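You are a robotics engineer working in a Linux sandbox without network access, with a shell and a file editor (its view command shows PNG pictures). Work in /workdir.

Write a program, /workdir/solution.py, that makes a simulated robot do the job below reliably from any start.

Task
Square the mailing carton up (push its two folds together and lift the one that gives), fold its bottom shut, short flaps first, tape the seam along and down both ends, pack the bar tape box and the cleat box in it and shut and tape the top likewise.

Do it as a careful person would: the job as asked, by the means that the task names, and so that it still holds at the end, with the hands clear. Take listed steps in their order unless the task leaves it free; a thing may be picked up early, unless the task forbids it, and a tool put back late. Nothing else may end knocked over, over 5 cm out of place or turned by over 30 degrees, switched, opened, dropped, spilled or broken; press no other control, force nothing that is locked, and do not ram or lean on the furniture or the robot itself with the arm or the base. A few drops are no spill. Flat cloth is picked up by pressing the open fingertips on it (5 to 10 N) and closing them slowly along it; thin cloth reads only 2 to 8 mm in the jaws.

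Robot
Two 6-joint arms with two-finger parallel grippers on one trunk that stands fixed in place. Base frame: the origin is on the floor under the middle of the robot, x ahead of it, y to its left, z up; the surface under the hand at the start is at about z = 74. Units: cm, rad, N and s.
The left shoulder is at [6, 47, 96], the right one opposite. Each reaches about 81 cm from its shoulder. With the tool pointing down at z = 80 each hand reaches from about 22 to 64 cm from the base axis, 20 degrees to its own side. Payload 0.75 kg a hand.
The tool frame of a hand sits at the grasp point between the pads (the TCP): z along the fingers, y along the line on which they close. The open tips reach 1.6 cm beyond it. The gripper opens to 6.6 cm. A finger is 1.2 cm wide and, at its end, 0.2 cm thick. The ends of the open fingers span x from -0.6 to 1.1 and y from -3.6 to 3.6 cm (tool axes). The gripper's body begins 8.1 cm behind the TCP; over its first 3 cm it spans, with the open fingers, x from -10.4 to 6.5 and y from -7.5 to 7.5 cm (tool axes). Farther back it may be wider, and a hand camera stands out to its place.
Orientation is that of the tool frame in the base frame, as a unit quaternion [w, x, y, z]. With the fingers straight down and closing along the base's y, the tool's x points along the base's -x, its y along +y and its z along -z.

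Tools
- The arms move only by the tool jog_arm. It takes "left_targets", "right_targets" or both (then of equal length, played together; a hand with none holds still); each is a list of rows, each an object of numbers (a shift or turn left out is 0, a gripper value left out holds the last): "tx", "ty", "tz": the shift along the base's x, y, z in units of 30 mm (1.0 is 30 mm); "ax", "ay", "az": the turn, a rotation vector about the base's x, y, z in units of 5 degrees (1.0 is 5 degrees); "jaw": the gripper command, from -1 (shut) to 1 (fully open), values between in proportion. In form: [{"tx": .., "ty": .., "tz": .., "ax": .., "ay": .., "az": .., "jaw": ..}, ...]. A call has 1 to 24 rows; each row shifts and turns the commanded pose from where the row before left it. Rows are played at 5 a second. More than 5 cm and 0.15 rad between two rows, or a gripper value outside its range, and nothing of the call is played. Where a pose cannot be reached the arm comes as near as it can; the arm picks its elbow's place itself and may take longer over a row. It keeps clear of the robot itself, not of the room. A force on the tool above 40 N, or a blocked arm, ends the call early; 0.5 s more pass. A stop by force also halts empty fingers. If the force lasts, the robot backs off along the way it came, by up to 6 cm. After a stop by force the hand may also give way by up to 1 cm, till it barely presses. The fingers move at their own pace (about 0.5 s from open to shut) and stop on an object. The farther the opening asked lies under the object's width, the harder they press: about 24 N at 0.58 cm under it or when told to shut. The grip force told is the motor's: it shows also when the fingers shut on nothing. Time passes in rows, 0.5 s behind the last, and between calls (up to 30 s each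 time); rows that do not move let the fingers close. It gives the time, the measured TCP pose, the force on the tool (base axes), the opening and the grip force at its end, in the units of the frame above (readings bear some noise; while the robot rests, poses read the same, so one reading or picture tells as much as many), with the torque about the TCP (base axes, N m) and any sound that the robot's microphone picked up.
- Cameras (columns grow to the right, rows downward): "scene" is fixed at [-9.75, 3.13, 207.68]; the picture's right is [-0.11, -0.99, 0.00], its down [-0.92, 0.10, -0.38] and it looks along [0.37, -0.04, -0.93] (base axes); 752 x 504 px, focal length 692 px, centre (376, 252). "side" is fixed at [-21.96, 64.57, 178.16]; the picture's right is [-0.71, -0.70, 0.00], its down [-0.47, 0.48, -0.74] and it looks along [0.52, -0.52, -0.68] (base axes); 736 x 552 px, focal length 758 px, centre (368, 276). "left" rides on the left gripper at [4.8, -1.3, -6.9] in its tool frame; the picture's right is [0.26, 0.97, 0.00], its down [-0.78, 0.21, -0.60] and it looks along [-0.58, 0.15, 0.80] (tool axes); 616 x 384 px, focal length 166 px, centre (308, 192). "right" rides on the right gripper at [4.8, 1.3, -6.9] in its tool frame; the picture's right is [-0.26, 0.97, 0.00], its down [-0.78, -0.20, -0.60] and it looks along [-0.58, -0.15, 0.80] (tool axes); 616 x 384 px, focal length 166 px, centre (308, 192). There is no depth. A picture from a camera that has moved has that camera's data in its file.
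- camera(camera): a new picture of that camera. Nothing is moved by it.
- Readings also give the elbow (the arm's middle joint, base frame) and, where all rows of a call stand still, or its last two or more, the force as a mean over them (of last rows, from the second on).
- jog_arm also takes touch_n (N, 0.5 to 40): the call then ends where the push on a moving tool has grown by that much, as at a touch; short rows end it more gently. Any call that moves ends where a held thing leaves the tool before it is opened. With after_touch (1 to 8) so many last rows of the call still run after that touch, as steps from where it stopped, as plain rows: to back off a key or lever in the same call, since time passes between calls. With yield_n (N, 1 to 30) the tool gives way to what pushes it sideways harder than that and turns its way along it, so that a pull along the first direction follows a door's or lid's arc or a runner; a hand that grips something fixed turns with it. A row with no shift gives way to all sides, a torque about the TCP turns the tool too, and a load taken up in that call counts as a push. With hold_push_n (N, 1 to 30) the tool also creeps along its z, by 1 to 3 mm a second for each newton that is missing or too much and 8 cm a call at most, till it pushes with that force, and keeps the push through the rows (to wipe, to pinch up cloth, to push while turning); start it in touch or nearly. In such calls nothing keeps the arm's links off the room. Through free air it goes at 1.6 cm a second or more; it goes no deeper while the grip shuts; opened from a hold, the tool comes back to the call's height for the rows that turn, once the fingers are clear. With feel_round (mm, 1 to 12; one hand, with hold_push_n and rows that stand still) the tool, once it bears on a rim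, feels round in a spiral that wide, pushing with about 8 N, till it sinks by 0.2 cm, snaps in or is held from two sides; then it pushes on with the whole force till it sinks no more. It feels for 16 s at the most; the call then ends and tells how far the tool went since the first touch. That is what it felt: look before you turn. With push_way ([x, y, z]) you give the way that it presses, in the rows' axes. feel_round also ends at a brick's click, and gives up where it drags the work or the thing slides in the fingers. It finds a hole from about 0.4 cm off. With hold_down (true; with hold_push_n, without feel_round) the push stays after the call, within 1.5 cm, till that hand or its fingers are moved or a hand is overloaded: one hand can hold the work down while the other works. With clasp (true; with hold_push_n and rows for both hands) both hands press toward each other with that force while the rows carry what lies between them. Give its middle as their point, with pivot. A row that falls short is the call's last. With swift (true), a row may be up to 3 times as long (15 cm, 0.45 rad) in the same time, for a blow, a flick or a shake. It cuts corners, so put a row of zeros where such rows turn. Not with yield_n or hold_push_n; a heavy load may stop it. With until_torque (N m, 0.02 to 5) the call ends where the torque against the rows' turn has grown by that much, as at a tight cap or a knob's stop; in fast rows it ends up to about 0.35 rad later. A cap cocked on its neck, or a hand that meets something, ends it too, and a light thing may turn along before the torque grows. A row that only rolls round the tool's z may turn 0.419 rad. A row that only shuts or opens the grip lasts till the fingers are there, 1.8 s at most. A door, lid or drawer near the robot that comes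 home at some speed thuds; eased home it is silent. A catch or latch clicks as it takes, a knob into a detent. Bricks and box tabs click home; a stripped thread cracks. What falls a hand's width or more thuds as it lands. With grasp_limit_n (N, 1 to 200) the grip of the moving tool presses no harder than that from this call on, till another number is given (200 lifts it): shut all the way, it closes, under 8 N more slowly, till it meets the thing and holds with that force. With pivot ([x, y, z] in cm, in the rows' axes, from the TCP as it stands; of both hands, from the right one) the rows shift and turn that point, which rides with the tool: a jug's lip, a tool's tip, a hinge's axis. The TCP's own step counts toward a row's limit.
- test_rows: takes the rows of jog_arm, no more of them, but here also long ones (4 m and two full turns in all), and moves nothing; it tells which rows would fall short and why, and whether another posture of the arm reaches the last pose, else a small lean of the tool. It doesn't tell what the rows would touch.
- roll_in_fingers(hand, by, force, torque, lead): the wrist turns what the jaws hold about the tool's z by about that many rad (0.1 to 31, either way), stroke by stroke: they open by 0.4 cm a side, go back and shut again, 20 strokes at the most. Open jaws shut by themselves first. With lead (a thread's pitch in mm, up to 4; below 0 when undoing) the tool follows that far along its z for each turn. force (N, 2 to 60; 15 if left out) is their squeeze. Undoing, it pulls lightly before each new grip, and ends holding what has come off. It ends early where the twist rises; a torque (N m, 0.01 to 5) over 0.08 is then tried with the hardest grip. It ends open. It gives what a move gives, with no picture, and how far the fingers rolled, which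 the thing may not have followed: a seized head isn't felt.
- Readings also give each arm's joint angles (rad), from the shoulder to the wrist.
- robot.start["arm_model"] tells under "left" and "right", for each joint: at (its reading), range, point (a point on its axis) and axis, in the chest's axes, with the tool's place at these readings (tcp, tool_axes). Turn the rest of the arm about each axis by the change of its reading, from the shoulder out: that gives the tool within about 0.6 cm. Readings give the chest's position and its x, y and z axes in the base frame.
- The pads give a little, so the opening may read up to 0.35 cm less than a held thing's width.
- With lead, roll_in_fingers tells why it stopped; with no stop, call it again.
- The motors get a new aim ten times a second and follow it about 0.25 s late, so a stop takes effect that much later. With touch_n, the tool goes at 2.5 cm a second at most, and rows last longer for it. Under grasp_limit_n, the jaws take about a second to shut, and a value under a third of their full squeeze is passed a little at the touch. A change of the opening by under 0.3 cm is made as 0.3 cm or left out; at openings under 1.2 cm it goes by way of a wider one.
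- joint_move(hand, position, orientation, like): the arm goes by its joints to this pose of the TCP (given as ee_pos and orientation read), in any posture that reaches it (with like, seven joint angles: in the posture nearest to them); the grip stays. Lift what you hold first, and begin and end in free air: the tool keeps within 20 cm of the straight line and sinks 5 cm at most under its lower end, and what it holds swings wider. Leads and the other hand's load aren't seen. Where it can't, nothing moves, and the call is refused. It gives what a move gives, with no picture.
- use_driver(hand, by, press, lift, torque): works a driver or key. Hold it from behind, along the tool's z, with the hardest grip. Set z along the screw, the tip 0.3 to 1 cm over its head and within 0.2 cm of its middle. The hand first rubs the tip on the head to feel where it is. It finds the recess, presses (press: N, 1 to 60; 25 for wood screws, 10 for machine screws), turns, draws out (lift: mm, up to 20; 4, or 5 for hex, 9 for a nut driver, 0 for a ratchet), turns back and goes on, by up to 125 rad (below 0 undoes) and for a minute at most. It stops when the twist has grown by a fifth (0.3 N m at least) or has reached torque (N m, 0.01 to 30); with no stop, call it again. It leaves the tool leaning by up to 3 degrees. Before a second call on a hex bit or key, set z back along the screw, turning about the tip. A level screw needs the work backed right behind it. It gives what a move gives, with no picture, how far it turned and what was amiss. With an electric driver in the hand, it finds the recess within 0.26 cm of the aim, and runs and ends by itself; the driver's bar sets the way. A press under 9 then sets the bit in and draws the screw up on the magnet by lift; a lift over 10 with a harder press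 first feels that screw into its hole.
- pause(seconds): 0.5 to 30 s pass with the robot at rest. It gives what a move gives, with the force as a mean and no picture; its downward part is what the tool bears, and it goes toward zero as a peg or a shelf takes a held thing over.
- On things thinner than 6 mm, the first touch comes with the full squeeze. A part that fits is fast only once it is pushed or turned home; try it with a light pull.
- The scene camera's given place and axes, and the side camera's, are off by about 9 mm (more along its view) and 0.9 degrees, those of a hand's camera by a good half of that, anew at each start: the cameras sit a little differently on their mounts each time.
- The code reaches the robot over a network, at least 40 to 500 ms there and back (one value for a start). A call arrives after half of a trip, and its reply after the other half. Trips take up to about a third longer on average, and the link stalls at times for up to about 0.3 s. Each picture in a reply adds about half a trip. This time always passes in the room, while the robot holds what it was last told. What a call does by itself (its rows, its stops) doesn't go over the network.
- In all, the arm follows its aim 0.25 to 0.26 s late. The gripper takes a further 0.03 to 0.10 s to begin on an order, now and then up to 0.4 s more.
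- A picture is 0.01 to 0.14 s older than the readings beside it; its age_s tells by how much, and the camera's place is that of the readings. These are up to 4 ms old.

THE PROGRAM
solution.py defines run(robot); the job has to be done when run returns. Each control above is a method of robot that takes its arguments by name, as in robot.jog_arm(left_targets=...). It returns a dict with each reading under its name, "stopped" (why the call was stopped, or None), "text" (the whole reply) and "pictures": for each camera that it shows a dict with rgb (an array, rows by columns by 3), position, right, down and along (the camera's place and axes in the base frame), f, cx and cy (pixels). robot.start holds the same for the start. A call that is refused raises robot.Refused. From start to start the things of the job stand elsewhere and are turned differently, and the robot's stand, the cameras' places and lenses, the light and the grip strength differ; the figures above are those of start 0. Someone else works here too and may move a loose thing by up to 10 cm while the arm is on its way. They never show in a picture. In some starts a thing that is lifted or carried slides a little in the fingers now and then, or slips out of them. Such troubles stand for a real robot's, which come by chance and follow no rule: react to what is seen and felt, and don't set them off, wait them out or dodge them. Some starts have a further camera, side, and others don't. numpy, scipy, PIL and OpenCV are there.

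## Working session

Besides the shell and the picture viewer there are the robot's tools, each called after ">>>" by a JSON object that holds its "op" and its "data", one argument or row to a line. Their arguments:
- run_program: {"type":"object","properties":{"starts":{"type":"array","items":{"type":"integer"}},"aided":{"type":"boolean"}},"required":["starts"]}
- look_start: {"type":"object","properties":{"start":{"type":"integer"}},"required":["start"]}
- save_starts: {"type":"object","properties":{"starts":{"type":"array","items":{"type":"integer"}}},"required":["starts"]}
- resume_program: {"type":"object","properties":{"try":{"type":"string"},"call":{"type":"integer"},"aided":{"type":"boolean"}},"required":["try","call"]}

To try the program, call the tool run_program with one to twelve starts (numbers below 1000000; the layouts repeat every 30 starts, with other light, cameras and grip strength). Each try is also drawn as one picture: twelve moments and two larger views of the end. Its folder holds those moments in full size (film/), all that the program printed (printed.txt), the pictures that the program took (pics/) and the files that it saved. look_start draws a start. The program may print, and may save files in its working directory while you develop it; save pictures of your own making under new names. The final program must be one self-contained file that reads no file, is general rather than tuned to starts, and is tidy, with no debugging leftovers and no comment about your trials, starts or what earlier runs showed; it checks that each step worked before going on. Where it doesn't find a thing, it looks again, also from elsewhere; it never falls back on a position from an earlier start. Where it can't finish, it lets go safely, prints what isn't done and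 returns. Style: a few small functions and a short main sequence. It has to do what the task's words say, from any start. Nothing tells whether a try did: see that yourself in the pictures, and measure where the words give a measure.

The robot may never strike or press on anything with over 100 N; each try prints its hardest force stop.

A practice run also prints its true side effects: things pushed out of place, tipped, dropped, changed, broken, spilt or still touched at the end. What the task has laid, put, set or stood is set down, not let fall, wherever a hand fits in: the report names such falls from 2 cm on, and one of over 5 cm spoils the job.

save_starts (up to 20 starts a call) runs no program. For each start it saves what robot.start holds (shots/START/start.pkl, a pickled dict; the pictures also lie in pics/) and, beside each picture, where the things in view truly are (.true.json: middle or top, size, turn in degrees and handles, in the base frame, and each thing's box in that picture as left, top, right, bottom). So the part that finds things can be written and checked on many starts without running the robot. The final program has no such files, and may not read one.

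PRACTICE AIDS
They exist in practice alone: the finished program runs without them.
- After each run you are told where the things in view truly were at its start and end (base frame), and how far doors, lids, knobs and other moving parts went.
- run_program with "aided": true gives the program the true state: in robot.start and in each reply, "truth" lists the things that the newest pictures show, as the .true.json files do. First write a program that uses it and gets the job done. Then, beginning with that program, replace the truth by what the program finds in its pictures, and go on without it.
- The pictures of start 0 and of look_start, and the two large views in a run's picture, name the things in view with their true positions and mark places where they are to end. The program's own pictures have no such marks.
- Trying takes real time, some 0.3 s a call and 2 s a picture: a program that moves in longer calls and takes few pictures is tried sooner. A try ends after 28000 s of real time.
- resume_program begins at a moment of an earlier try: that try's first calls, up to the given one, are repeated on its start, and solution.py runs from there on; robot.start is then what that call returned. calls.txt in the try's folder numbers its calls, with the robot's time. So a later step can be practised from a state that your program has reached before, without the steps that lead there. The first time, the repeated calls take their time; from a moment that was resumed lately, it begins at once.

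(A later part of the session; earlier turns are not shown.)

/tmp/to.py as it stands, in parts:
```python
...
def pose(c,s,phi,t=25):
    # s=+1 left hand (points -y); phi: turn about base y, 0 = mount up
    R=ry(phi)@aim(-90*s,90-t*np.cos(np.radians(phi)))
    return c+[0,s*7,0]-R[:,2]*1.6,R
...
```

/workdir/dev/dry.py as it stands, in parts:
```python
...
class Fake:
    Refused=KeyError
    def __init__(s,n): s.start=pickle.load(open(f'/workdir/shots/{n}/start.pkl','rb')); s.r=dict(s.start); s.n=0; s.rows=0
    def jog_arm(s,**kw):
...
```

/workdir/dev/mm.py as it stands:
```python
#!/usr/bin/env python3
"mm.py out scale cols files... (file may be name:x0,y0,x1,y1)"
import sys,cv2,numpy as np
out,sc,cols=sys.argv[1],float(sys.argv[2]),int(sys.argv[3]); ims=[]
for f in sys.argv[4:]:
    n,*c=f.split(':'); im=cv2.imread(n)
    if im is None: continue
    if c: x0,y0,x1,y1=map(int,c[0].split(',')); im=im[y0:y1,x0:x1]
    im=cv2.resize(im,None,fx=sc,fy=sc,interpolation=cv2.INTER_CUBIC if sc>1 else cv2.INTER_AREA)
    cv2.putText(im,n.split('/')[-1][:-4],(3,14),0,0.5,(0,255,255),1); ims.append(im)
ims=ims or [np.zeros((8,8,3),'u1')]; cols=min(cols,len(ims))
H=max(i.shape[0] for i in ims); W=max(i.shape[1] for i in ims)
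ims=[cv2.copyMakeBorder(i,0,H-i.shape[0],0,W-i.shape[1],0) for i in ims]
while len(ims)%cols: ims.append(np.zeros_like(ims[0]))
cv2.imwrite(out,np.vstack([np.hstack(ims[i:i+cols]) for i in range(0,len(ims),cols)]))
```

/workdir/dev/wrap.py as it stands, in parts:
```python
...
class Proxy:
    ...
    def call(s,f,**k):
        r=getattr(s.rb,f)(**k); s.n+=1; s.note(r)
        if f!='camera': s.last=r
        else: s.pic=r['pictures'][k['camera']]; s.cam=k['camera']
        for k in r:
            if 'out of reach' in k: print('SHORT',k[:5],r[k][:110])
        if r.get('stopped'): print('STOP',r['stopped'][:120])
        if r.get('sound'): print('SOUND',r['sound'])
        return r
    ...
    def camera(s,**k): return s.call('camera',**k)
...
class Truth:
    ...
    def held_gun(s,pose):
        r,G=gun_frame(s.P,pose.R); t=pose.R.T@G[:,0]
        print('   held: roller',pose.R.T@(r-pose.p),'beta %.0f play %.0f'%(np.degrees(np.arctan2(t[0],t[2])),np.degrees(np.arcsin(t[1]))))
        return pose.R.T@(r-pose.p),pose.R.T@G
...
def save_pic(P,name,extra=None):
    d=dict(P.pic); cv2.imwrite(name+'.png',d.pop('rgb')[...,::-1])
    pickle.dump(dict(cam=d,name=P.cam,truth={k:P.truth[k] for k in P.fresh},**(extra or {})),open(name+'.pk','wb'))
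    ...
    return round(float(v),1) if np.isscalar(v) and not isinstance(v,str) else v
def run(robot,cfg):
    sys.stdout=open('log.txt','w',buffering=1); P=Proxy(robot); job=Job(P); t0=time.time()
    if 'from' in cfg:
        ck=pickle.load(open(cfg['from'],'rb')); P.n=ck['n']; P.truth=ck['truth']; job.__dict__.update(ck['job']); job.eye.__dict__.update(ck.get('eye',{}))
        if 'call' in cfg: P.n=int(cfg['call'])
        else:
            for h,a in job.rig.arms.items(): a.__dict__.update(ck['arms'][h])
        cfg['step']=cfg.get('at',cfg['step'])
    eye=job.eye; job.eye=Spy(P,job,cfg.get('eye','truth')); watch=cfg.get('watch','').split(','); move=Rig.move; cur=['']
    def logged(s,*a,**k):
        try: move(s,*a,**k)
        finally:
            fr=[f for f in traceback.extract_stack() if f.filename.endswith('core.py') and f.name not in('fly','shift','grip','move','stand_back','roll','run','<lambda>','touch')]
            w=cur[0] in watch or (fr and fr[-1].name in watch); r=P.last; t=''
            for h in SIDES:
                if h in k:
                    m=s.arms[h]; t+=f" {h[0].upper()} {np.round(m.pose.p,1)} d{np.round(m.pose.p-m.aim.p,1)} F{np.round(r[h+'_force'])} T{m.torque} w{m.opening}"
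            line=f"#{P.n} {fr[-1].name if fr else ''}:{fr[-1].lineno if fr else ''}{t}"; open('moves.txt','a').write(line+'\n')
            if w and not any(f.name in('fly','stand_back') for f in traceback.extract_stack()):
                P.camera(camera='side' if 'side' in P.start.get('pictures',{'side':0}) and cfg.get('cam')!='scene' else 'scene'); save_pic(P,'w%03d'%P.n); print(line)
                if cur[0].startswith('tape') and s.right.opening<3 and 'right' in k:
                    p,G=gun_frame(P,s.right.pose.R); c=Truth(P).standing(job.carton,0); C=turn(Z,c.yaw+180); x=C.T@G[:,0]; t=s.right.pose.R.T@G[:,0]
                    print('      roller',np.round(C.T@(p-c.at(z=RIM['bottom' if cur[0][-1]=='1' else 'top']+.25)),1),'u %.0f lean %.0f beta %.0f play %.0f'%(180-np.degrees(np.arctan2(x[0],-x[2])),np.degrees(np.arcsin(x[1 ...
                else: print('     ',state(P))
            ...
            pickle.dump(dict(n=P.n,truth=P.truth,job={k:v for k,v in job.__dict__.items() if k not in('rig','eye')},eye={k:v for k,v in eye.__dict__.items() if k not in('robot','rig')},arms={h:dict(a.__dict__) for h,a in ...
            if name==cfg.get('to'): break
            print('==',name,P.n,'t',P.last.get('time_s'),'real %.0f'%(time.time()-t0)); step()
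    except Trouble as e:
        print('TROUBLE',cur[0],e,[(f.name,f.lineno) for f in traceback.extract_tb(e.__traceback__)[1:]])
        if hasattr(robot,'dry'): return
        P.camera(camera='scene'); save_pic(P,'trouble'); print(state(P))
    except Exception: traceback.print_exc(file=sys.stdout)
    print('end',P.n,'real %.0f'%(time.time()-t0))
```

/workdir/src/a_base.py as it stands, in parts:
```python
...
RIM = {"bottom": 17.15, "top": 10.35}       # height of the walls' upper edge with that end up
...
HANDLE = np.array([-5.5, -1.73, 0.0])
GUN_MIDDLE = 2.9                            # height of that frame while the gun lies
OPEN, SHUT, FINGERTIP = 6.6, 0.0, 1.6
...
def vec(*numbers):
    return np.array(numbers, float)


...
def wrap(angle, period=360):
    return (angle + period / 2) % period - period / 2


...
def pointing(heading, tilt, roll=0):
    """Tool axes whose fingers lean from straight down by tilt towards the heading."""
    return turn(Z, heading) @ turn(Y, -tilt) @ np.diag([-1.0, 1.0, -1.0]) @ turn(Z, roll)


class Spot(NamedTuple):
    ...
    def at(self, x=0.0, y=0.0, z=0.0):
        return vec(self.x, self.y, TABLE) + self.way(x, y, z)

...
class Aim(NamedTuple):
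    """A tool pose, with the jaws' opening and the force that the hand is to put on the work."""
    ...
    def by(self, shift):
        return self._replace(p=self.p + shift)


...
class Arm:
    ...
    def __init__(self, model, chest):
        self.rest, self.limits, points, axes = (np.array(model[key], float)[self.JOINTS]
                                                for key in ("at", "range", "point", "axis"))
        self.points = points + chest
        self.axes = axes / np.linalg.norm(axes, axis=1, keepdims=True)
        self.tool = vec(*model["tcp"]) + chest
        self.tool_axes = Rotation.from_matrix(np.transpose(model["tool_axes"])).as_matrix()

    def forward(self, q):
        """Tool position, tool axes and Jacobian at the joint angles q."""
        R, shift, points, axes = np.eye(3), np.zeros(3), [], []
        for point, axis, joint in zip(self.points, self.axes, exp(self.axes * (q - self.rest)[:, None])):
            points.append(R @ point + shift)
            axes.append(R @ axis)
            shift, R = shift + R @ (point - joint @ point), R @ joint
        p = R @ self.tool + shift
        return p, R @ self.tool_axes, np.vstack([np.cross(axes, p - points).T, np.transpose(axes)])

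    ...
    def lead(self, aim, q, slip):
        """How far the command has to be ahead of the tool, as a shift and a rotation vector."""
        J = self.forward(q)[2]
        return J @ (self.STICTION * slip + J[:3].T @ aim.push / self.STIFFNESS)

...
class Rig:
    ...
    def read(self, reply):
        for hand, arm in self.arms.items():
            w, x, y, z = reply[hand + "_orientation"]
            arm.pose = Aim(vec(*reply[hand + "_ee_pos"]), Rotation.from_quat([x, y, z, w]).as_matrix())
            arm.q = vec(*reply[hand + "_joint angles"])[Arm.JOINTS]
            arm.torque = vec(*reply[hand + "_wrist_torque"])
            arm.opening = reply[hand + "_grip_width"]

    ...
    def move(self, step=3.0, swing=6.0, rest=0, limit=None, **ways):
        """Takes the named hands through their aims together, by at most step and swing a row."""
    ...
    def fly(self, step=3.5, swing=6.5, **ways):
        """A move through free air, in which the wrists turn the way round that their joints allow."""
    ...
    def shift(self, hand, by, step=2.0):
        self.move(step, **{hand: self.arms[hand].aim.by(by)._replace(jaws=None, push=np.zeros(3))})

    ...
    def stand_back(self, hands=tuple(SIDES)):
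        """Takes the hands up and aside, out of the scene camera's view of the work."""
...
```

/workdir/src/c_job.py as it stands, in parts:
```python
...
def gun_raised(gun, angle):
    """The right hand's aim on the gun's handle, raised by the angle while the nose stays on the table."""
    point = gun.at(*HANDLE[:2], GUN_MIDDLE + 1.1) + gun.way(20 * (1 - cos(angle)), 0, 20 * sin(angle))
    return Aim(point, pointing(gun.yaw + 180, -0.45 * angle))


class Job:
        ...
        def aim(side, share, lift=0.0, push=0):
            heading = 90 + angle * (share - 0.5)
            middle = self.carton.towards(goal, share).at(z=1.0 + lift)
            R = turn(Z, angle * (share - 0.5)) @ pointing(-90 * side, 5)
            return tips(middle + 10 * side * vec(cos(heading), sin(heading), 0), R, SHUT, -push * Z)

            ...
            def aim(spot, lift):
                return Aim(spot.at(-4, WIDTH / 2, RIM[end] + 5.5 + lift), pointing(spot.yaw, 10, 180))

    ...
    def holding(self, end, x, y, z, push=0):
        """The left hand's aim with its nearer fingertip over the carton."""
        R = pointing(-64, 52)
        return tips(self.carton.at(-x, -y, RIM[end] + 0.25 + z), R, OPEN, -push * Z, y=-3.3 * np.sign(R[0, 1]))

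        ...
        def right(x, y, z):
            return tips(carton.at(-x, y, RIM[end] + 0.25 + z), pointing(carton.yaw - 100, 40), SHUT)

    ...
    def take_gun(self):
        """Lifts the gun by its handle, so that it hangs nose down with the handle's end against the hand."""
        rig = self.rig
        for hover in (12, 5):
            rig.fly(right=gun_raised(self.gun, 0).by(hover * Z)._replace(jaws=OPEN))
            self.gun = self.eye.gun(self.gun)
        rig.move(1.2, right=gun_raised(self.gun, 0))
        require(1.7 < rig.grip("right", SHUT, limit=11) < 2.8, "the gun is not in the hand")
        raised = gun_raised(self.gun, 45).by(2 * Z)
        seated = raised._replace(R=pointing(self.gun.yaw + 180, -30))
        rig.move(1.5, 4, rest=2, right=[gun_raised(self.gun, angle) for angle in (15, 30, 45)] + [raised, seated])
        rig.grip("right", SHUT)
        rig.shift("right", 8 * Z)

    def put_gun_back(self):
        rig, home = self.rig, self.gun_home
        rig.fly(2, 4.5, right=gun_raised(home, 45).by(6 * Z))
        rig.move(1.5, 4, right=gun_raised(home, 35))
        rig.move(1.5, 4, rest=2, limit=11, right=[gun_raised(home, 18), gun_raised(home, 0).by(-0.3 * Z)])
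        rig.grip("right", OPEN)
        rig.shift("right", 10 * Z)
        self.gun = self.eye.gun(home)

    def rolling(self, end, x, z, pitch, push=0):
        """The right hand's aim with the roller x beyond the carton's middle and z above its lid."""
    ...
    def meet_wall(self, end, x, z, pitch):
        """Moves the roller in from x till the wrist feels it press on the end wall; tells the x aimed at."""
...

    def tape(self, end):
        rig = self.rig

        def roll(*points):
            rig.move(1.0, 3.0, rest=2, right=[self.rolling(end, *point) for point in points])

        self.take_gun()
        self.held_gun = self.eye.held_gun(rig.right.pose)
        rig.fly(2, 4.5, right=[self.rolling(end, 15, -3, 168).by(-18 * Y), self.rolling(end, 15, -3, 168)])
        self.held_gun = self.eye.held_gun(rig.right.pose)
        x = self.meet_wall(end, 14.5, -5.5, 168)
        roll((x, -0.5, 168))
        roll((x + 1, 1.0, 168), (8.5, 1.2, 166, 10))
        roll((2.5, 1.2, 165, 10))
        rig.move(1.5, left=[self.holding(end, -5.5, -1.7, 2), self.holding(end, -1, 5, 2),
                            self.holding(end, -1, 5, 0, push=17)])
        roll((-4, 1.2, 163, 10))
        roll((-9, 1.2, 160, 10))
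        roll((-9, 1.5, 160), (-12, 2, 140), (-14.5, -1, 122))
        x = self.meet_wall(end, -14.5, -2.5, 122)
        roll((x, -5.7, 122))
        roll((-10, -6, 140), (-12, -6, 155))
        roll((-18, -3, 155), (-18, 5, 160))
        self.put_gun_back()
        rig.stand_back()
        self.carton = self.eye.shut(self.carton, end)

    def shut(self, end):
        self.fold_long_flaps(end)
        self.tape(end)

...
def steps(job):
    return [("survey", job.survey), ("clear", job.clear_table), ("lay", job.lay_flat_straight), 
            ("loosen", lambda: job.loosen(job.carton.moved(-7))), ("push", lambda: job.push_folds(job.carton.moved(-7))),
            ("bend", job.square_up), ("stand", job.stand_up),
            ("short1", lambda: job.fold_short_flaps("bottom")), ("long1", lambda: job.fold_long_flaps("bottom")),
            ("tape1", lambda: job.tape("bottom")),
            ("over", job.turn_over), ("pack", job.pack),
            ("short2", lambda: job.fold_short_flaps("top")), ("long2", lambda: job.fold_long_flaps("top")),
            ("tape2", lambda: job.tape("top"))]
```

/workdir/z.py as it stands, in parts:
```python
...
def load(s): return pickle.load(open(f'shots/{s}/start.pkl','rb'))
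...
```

View /workdir/f.png

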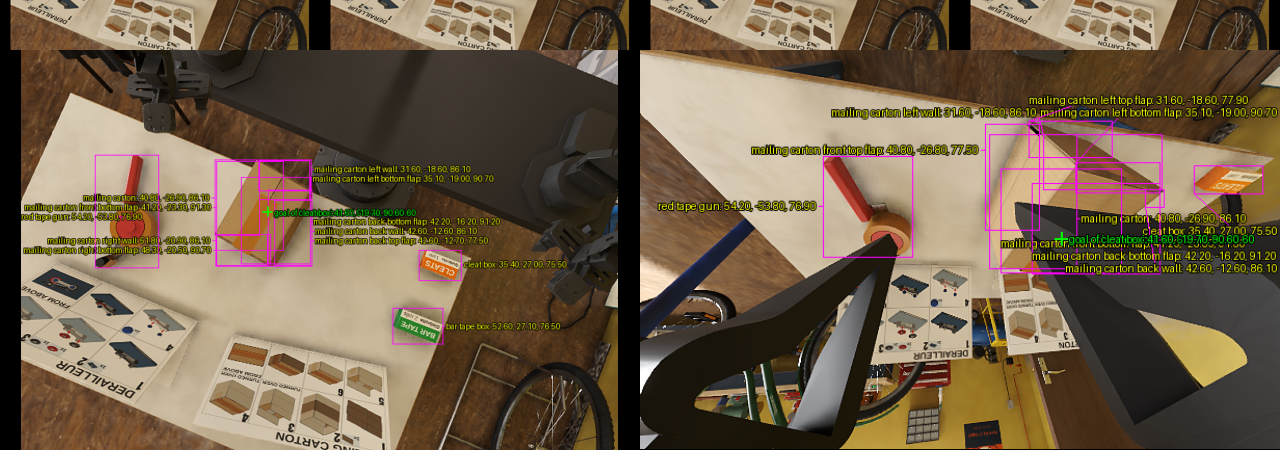

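View /workdir/m.png

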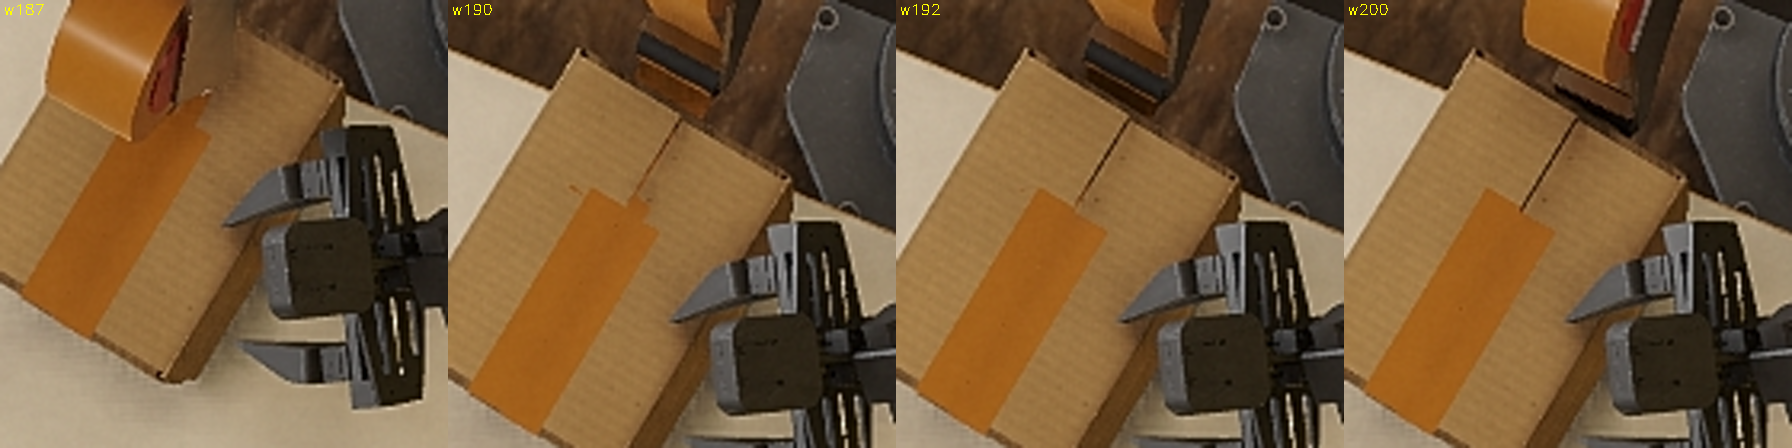

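```bash
cd /workdir; python3 - <<'E'
import pickle
for n in range(30):
    P=pickle.load(open(f'shots/{n}/start.pkl','rb'))['pictures']; print(n,[ (c,[round(v) for v in P[c]['position']]) for c in ('scene','side') if c in P],end='; ')
s=open('src/a_base.py').read()
s=s.replace("J[:3].T @ aim.push / self.STIFFNESS)","J[:3].T @ (aim.push + self.load * Z) / self.STIFFNESS)")
s=s.replace("""        self.tool = vec(*model["tcp"]) + chest
""","""        self.tool = vec(*model["tcp"]) + chest
        self.load = 0.0
""")
s=s.replace("GUN_MIDDLE = 2.9 ","GUN_WEIGHT = 4.5\nGUN_MIDDLE = 2.9 ")
open('src/a_base.py','w').write(s)
s=open('src/c_job.py').read()
s=s.replace("""        raised = gun_raised(self.gun, 45).by(2 * Z)
""","""        rig.right.load = GUN_WEIGHT
        raised = gun_raised(self.gun, 45).by(2 * Z)
""")
s=s.replace("""        rig.move(1.5, 4, right=gun_raised(home, 35))
""","""        rig.move(1.5, 4, right=gun_raised(home, 35))
        rig.right.load = 0.0
""")
a=s.index("    def tape(self, end):"); b=s.index("    def shut(self, end):")
s=s[:a]+'''    def roll_lid(self, end, stops):
        """Rolls along the seam, and keeps the pressure by following the lid's height as it is felt."""
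        rig, z = self.rig, 1.2
        for x in stops:
            rig.move(1.0, 3.0, rest=1, right=self.rolling(end, x, z, 163, push=12))
            if x > -7:
                z += np.clip(rig.right.pose.p[2] - rig.right.aim.p[2], -1, 1)
        return z - 1.2

    def tape(self, end):
        rig = self.rig

        def roll(*points):
            rig.move(1.0, 3.0, rest=2, right=[self.rolling(end, *point) for point in points])

        self.held_gun = self.eye.held_gun(rig.right.pose)
        rig.fly(2, 4.5, right=[self.rolling(end, 15, -3, 168).by(-18 * Y), self.rolling(end, 15, -3, 168)])
        self.held_gun = self.eye.held_gun(rig.right.pose)
        x = self.meet_wall(end, 14.5, -5.5, 168)
        roll((x, -1, 168))
        roll((x + 1.5, 2.4, 168), (8.3, 2.4, 165))
        self.roll_lid(end, (8, 5.5, 2.5))
        rig.move(1.5, left=[self.holding(end, -5.5, -1.7, 2), self.holding(end, -1, 5, 2),
                            self.holding(end, -1, 5, 0, push=17)])
        self.carton = self.eye.shut(self.carton, end)
        lid = self.roll_lid(end, (0, -3, -6, -14))
        roll((-14.5, lid, 145), (-14.5, lid - 1.2, 122))
        x = self.meet_wall(end, -14.5, lid - 1.2, 122)
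        roll((x, lid - 4.5, 122))
        roll((-10, lid - 6, 140), (-12, lid - 6, 155))
        roll((-18, -3, 155), (-18, 5, 160))

    def finish_tape(self, end):
        self.put_gun_back()
        self.rig.stand_back()
        self.carton = self.eye.shut(self.carton, end)

'''+s[b:]
s=s.replace('''("tape1", lambda: job.tape("bottom")),''','''("gun1", job.take_gun), ("tape1", lambda: job.tape("bottom")), ("back1", lambda: job.finish_tape("bottom")),''')
s=s.replace('''("tape2", lambda: job.tape("top"))]''','''("gun2", job.take_gun), ("tape2", lambda: job.tape("top")), ("back2", lambda: job.finish_tape("top"))]''')
open('src/c_job.py','w').write(s)
s=open('dev/wrap.py').read()
s=s.replace("P.camera(camera='side' if 'side' in P.start.get('pictures',{'side':0}) and cfg.get('cam')!='scene' else 'scene')","P.camera(camera=cfg.get('cam','scene'))")
s=s.replace("    print('end',P.n,","""    if 'inspect' in cfg: inspect(P,job,cfg['inspect'])
    print('end',P.n,""")
s=s.replace("def run(robot,cfg):","""def inspect(P,job,end):
    c=job.carton; rig=job.rig; z=RIM[end]
    try:
        for name,a in (('near',Aim(c.at(17,3,z+2),pointing(50,25,-45))),('far',Aim(c.at(-15,6,z+1),pointing(100,35,60)))):
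            rig.fly(right=[Aim(c.at(0,14,z+9),pointing(70,30)),a.by(5*Z),a]); P.camera(camera='right'); save_pic(P,'i_'+name); rig.shift('right',6*Z)
    except Trouble as e: print('inspect',e)
def run(robot,cfg):""")
open('dev/wrap.py','w').write(s)
E
echo; dev/prep from=064:tape1 at=gun1 to=over watch=tape1 inspect=bottom
```

```text
0 [('scene', [-10, 3, 208]), ('side', [-22, 65, 178])]; 1 [('scene', [49, -3, 191]), ('side', [-1, 60, 167])]; 2 [('scene', [42, 26, 194]), ('side', [-4, -96, 164])]; 3 [('scene', [23, 13, 175]), ('side', [8, -107, 164])]; 4 [('scene', [14, -7, 175]), ('side', [125, 22, 173])]; 5 [('scene', [43, 0, 192]), ('side', [-14, 101, 188])]; 6 [('scene', [28, -14, 175]), ('side', [18, -69, 146])]; 7 [('scene', [3, 16, 205]), ('side', [102, -13, 149])]; 8 [('scene', [15, 36, 190]), ('side', [-16, 104, 188])]; 9 [('scene', [33, 19, 172]), ('side', [23, 81, 170])]; 10 [('scene', [20, 7, 189]), ('side', [20, -52, 167])]; 11 [('scene', [28, -11, 175]), ('side', [45, 51, 146])]; 12 [('scene', [20, 16, 172]), ('side', [28, 65, 137])]; 13 [('scene', [17, 25, 186]), ('side', [30, 79, 164])]; 14 [('scene', [31, -9, 176]), ('side', [30, -69, 155])]; 15 [('scene', [26, 5, 179]), ('side', [34, 75, 144])]; 16 [('scene', [40, -5, 180]), ('side', [-43, -107, 195])]; 17 [('scene', [60, -4, 173]), ('side', [37, 57, 141])]; 18 [('scene', [14, 25, 187]), ('side', [-15, 81, 194])]; 19 [('scene', [20, 34, 187]), ('side', [-16, 87, 190])]; 20 [('scene', [27, 9, 174]), ('side', [-31, -123, 187])]; 21 [('scene', [19, -36, 171]), ('side', [-21, 39, 184])]; 22 [('scene', [12, -7, 175]), ('side', [-17, -103, 218])]; 23 [('scene', [10, 27, 182]), ('side', [-18, 84, 186])]; 24 [('scene', [7, 18, 199]), ('side', [-16, 35, 130])]; 25 [('scene', [58, 19, 193]), ('side', [13, 62,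 174])]; 26 [('scene', [28, -7, 179]), ('side', [27, 62, 136])]; 27 [('scene', [21, -8, 168]), ('side', [18, 48, 136])]; 28 [('scene', [23, 21, 175]), ('side', [60, 61, 146])]; 29 [('scene', [11, 14, 188]), ('side', [-23, 65, 197])]; 
resume 064_start1 call 141
```

>>> {"op": "resume_program", "data": {
  "try": "064_start1",
  "call": 141,
  "aided": true
}}

```text
start 1: the program ran to its end; ended at 351 s after 41 calls; force stops 0; side effects: mail carton back bottom is still touched; mail carton front bottom is still touched; mail gun is still touched; picture: runs/067_start1/film.png
truly, at the start (base frame, cm): mailing carton middle [45.1, -15.7, 74.2], turned -55.0 degrees; bar tape box middle [57.0, 7.0, 76.5], turned -90.0 degrees; mailing carton inside top [41.4, -18.3, 81.3], turned -55.0 degrees; cleat box middle [42.5, 4.6, 75.5], turned -46.0 degrees; mailing carton back bottom flap middle [46.1, -32.2, 75.1], turned to 0.0 degrees (shut 90.0, open 0.0); mailing carton back wall middle [53.2, -27.2, 75.1], turned to 178.0 degrees (shut 90.0, open 0.0); mailing carton front bottom flap middle [38.0, -20.7, 74.2], turned to 0.0 degrees (shut 90.0, open 0.0); mailing carton left bottom flap middle [36.6, -18.0, 74.8], turned to 0.0 degrees (shut 90.0, open 0.0); mailing carton left wall middle [43.3, -13.3, 74.8], turned to 2.0 degrees (shut 90.0, open 0.0); mailing carton back top flap middle [60.2, -22.2, 75.1], turned to 0.0 degrees (shut 90.0, open 0.0); red tape gun middle [53.7, -53.2, 76.9], turned 15.0 degrees; mailing carton front top flap middle [52.1, -10.8, 74.2], turned to 0.0 degrees (shut 90.0, open 0.0); mailing carton left top flap middle [50.1, -8.5, 74.8], turned to 0.0 degrees (shut 90.0, open 0.0)
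truly, at the end (base frame, cm): mailing carton middle [39.4, -26.4, 86.1], turned -6.0 degrees; bar tape box middle [52.6, 27.1, 76.5], turned -89.0 degrees; mailing carton inside top [40.2, -19.2, 90.6], turned -6.0 degrees; cleat box middle [35.4, 27.0, 75.5], turned -89.0 degrees; mailing carton back bottom flap middle [40.0, -15.6, 91.2], turned to 90.4 degrees (shut 90.0, open 0.0); mailing carton front bottom flap middle [39.8, -22.8, 91.3], turned to 88.9 degrees (shut 90.0, open 0.0); mailing carton left bottom flap middle [33.3, -18.3, 90.8], turned to 90.4 degrees (shut 90.0, open 0.0); mailing carton right bottom flap middle [46.4, -20.1, 90.7], turned to 91.4 degrees (shut 90.0, open 0.0); red tape gun middle [51.5, -22.2, 101.3], turned 3.0 degrees; mailing carton back wall middle [40.4, -12.0, 86.1], turned to 87.7 degrees (shut 90.0, open 0.0); mailing carton left wall middle [29.8, -18.1, 86.1], turned to 92.3 degrees (shut 90.0, open 0.0); mailing carton right wall middle [50.0, -20.3, 86.1], turned to 92.3 degrees (shut 90.0, open 0.0); mailing carton back top flap middle [40.4, -12.0, 77.5], turned to 0.2 degrees (shut 90.0, open 0.0); mailing carton left top flap middle [29.8, -18.1, 77.9], turned to 0.0 degrees (shut 90.0, open 0.0)
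truly, parts that move: mailing carton back bottom flap turns from 90 (shut) to 0 (open) degrees: 0 at the start, 0 to 90.4 on the way, 90.4 at the end; mailing carton back wall turns from 90 (shut) to 0 (open) degrees: 178 at the start, 87.4 to 178 on the way, 87.7 at the end; mailing carton front bottom flap turns from 90 (shut) to 0 (open) degrees: 0 at the start, 0 to 89.1 on the way, 88.9 at the end; mailing carton left bottom flap turns from 90 (shut) to 0 (open) degrees: 0 at the start, 0 to 90.4 on the way, 90.4 at the end; mailing carton left wall turns from 90 (shut) to 0 (open) degrees: 2 at the start, 2 to 92.6 on the way, 92.3 at the end; mailing carton back top flap turns from 90 (shut) to 0 (open) degrees: 0 at the start, -0.1 to 0.2 on the way, 0.2 at the end; mailing carton front top flap turns from 90 (shut) to 0 (open) degrees: 0 at the start, 0 to 1.5 on the way, 0.7 at the end; mailing carton left top flap turns from 90 (shut) to 0 (open) degrees: 0 at the start, 0 to 0 on the way, 0 at the end
```

```bash
cd /workdir; cat > dev/log <<'E'
#!/bin/sh
d=${1:-$(/workdir/dev/last)}; sed 's/ *$//' $d/log.txt | cut -c1-200 | awk '/^#/{printf "%s",$0;next}{sub(/^ +/," ");print}'
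E
chmod +x dev/log; dev/log; d=$(dev/last); python3 dev/mm.py m.png 1.0 4 $(for i in $(ls $d/w*.png | tail -n 6) $d/*shut.png; do echo $i:170,70,460,380; done) $d/i_near.png:100,0,520,384 $d/i_far.png:100,0,520,384
```

```text
== gun1 141 t 286.3 real 0
 see 144 gun (53.7, -53.2, 15.0)
 see 146 gun (53.7, -53.2, 15.0)
== tape1 151 t 311.6 real 36
 held: roller [ 9.34  3.7  18.4 ] beta 27 play 1
 held: roller [ 8.86  3.51 18.69] beta 26 play 0
#157 meet_wall:622 R [ 56.4 -21.7 106.1] d[ 0.2 -0.1 -0.7] F[12.  4. -3.] T[-0.05  0.14  0.11] w2.16 roller [14.6 -0.1 -6.2] u 168 lean 3 beta 25 play 0 (42.8, -19.5, 176.0)
#159 meet_wall:625 R [ 54.4 -21.5 106.2] d[ 0.3 -0.1 -0.6] F[15.  4. -1.] T[-0.04  0.28  0.1 ] w2.16 roller [12.7 -0.  -6.1] u 168 lean 3 beta 25 play 1 (42.8, -19.5, 176.0)
#161 meet_wall:625 R [ 53.7 -21.6 106.3] d[ 0.3 -0.2 -0.5] F[15.  4.  0.] T[-0.05  0.28  0.11] w2.16 roller [12.  -0.2 -6.1] u 168 lean 3 beta 25 play 1 (42.8, -19.5, 176.0)
#163 meet_wall:625 R [ 53.2 -21.7 106.5] d[ 0.5 -0.4 -0.3] F[14.  5. -0.] T[0.04 0.01 0.07] w2.16 roller [11.8 -0.5 -5.8] u 168 lean 2 beta 26 play 0 (42.8, -19.5, 176.0)
#165 meet_wall:625 R [ 52.9 -21.9 106.6] d[ 0.8 -0.7 -0.2] F[17.  5. -1.] T[ 0.13 -0.33  0.02] w2.16 roller [11.7 -0.7 -5.7] u 167 lean 3 beta 26 play 0 (42.8, -19.5, 176.0)
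#167 meet_wall:625 R [ 52.4 -22.1 106.8] d[ 1.  -0.9 -0.1] F[17.  4. -1.] T[ 0.13 -0.67  0.02] w2.16 roller [11.6 -0.8 -5.5] u 166 lean 3 beta 25 play -1 (42.8, -19.5, 176.0)
#169 meet_wall:625 R [ 51.7 -22.2 106.8] d[ 1.1 -1.   0. ] F[17.  4. -2.] T[ 0.09 -0.75  0.05] w2.18 roller [11.7 -0.9 -5.4] u 164 lean 2 beta 26 play -2 (42.8, -19.5, 175.0)
#171 meet_wall:625 R [ 51.1 -22.2 106.8] d[ 1.2 -1.1  0. ] F[18.  4. -1.] T[ 0.04 -0.83  0.08] w2.2 roller [11.7 -0.9 -5.3] u 162 lean 3 beta 26 play -3 (42.7, -19.5, 175.0)
#173 meet_wall:625 R [ 50.6 -22.3 106.9] d[ 1.3 -1.3  0.1] F[18.  4. -2.] T[-0.03 -0.81  0.05] w2.24 roller [11.6 -1.  -5.3] u 162 lean 3 beta 25 play -4 (42.5, -19.6, 175.0)
#175 meet_wall:625 R [ 49.9 -22.4 106.9] d[ 1.3 -1.4  0.1] F[18.  2. -2.] T[-0.08 -0.69 -0.03] w2.24 roller [11.9 -1.  -5.2] u 161 lean 2 beta 26 play -5 (41.8, -19.5, 174.0)
#177 meet_wall:625 R [ 49.2 -22.3 106.9] d[ 1.3 -1.4  0.1] F[18.  3. -2.] T[-0.02 -0.79 -0.06] w2.24 roller [11.8 -1.  -5.2] u 161 lean 2 beta 26 play -5 (41.2, -19.4, 174.0)
#179 meet_wall:625 R [ 48.4 -22.3 106.9] d[ 1.3 -1.4  0.1] F[17.  3. -2.] T[-0.05 -0.72 -0.04] w2.24 roller [11.6 -0.9 -5.2] u 162 lean 3 beta 25 play -4 (40.4, -19.3, 174.0)
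#181 meet_wall:625 R [ 47.8 -22.2 107. ] d[ 1.4 -1.4  0.2] F[17.  2. -2.] T[-0.05 -0.73 -0.03] w2.24 roller [11.5 -1.2 -5.1] u 162 lean 2 beta 26 play -4 (39.9, -19.2, 174.0)
TROUBLE tape1 the roller does not meet the end wall [('<lambda>', 711), ('tape', 648), ('meet_wall', 628)][ WARN:0@0.062] global loadsave.cpp:275 findDecoder imread_('/workdir/runs/067_start1/*shut.png'): can't open/read file: check file path/integrity
[ WARN:0@0.062] global loadsave.cpp:275 findDecoder imread_('/workdir/runs/067_start1/i_near.png'): can't open/read file: check file path/integrity
[ WARN:0@0.062] global loadsave.cpp:275 findDecoder imread_('/workdir/runs/067_start1/i_far.png'): can't open/read file: check file path/integrity
```

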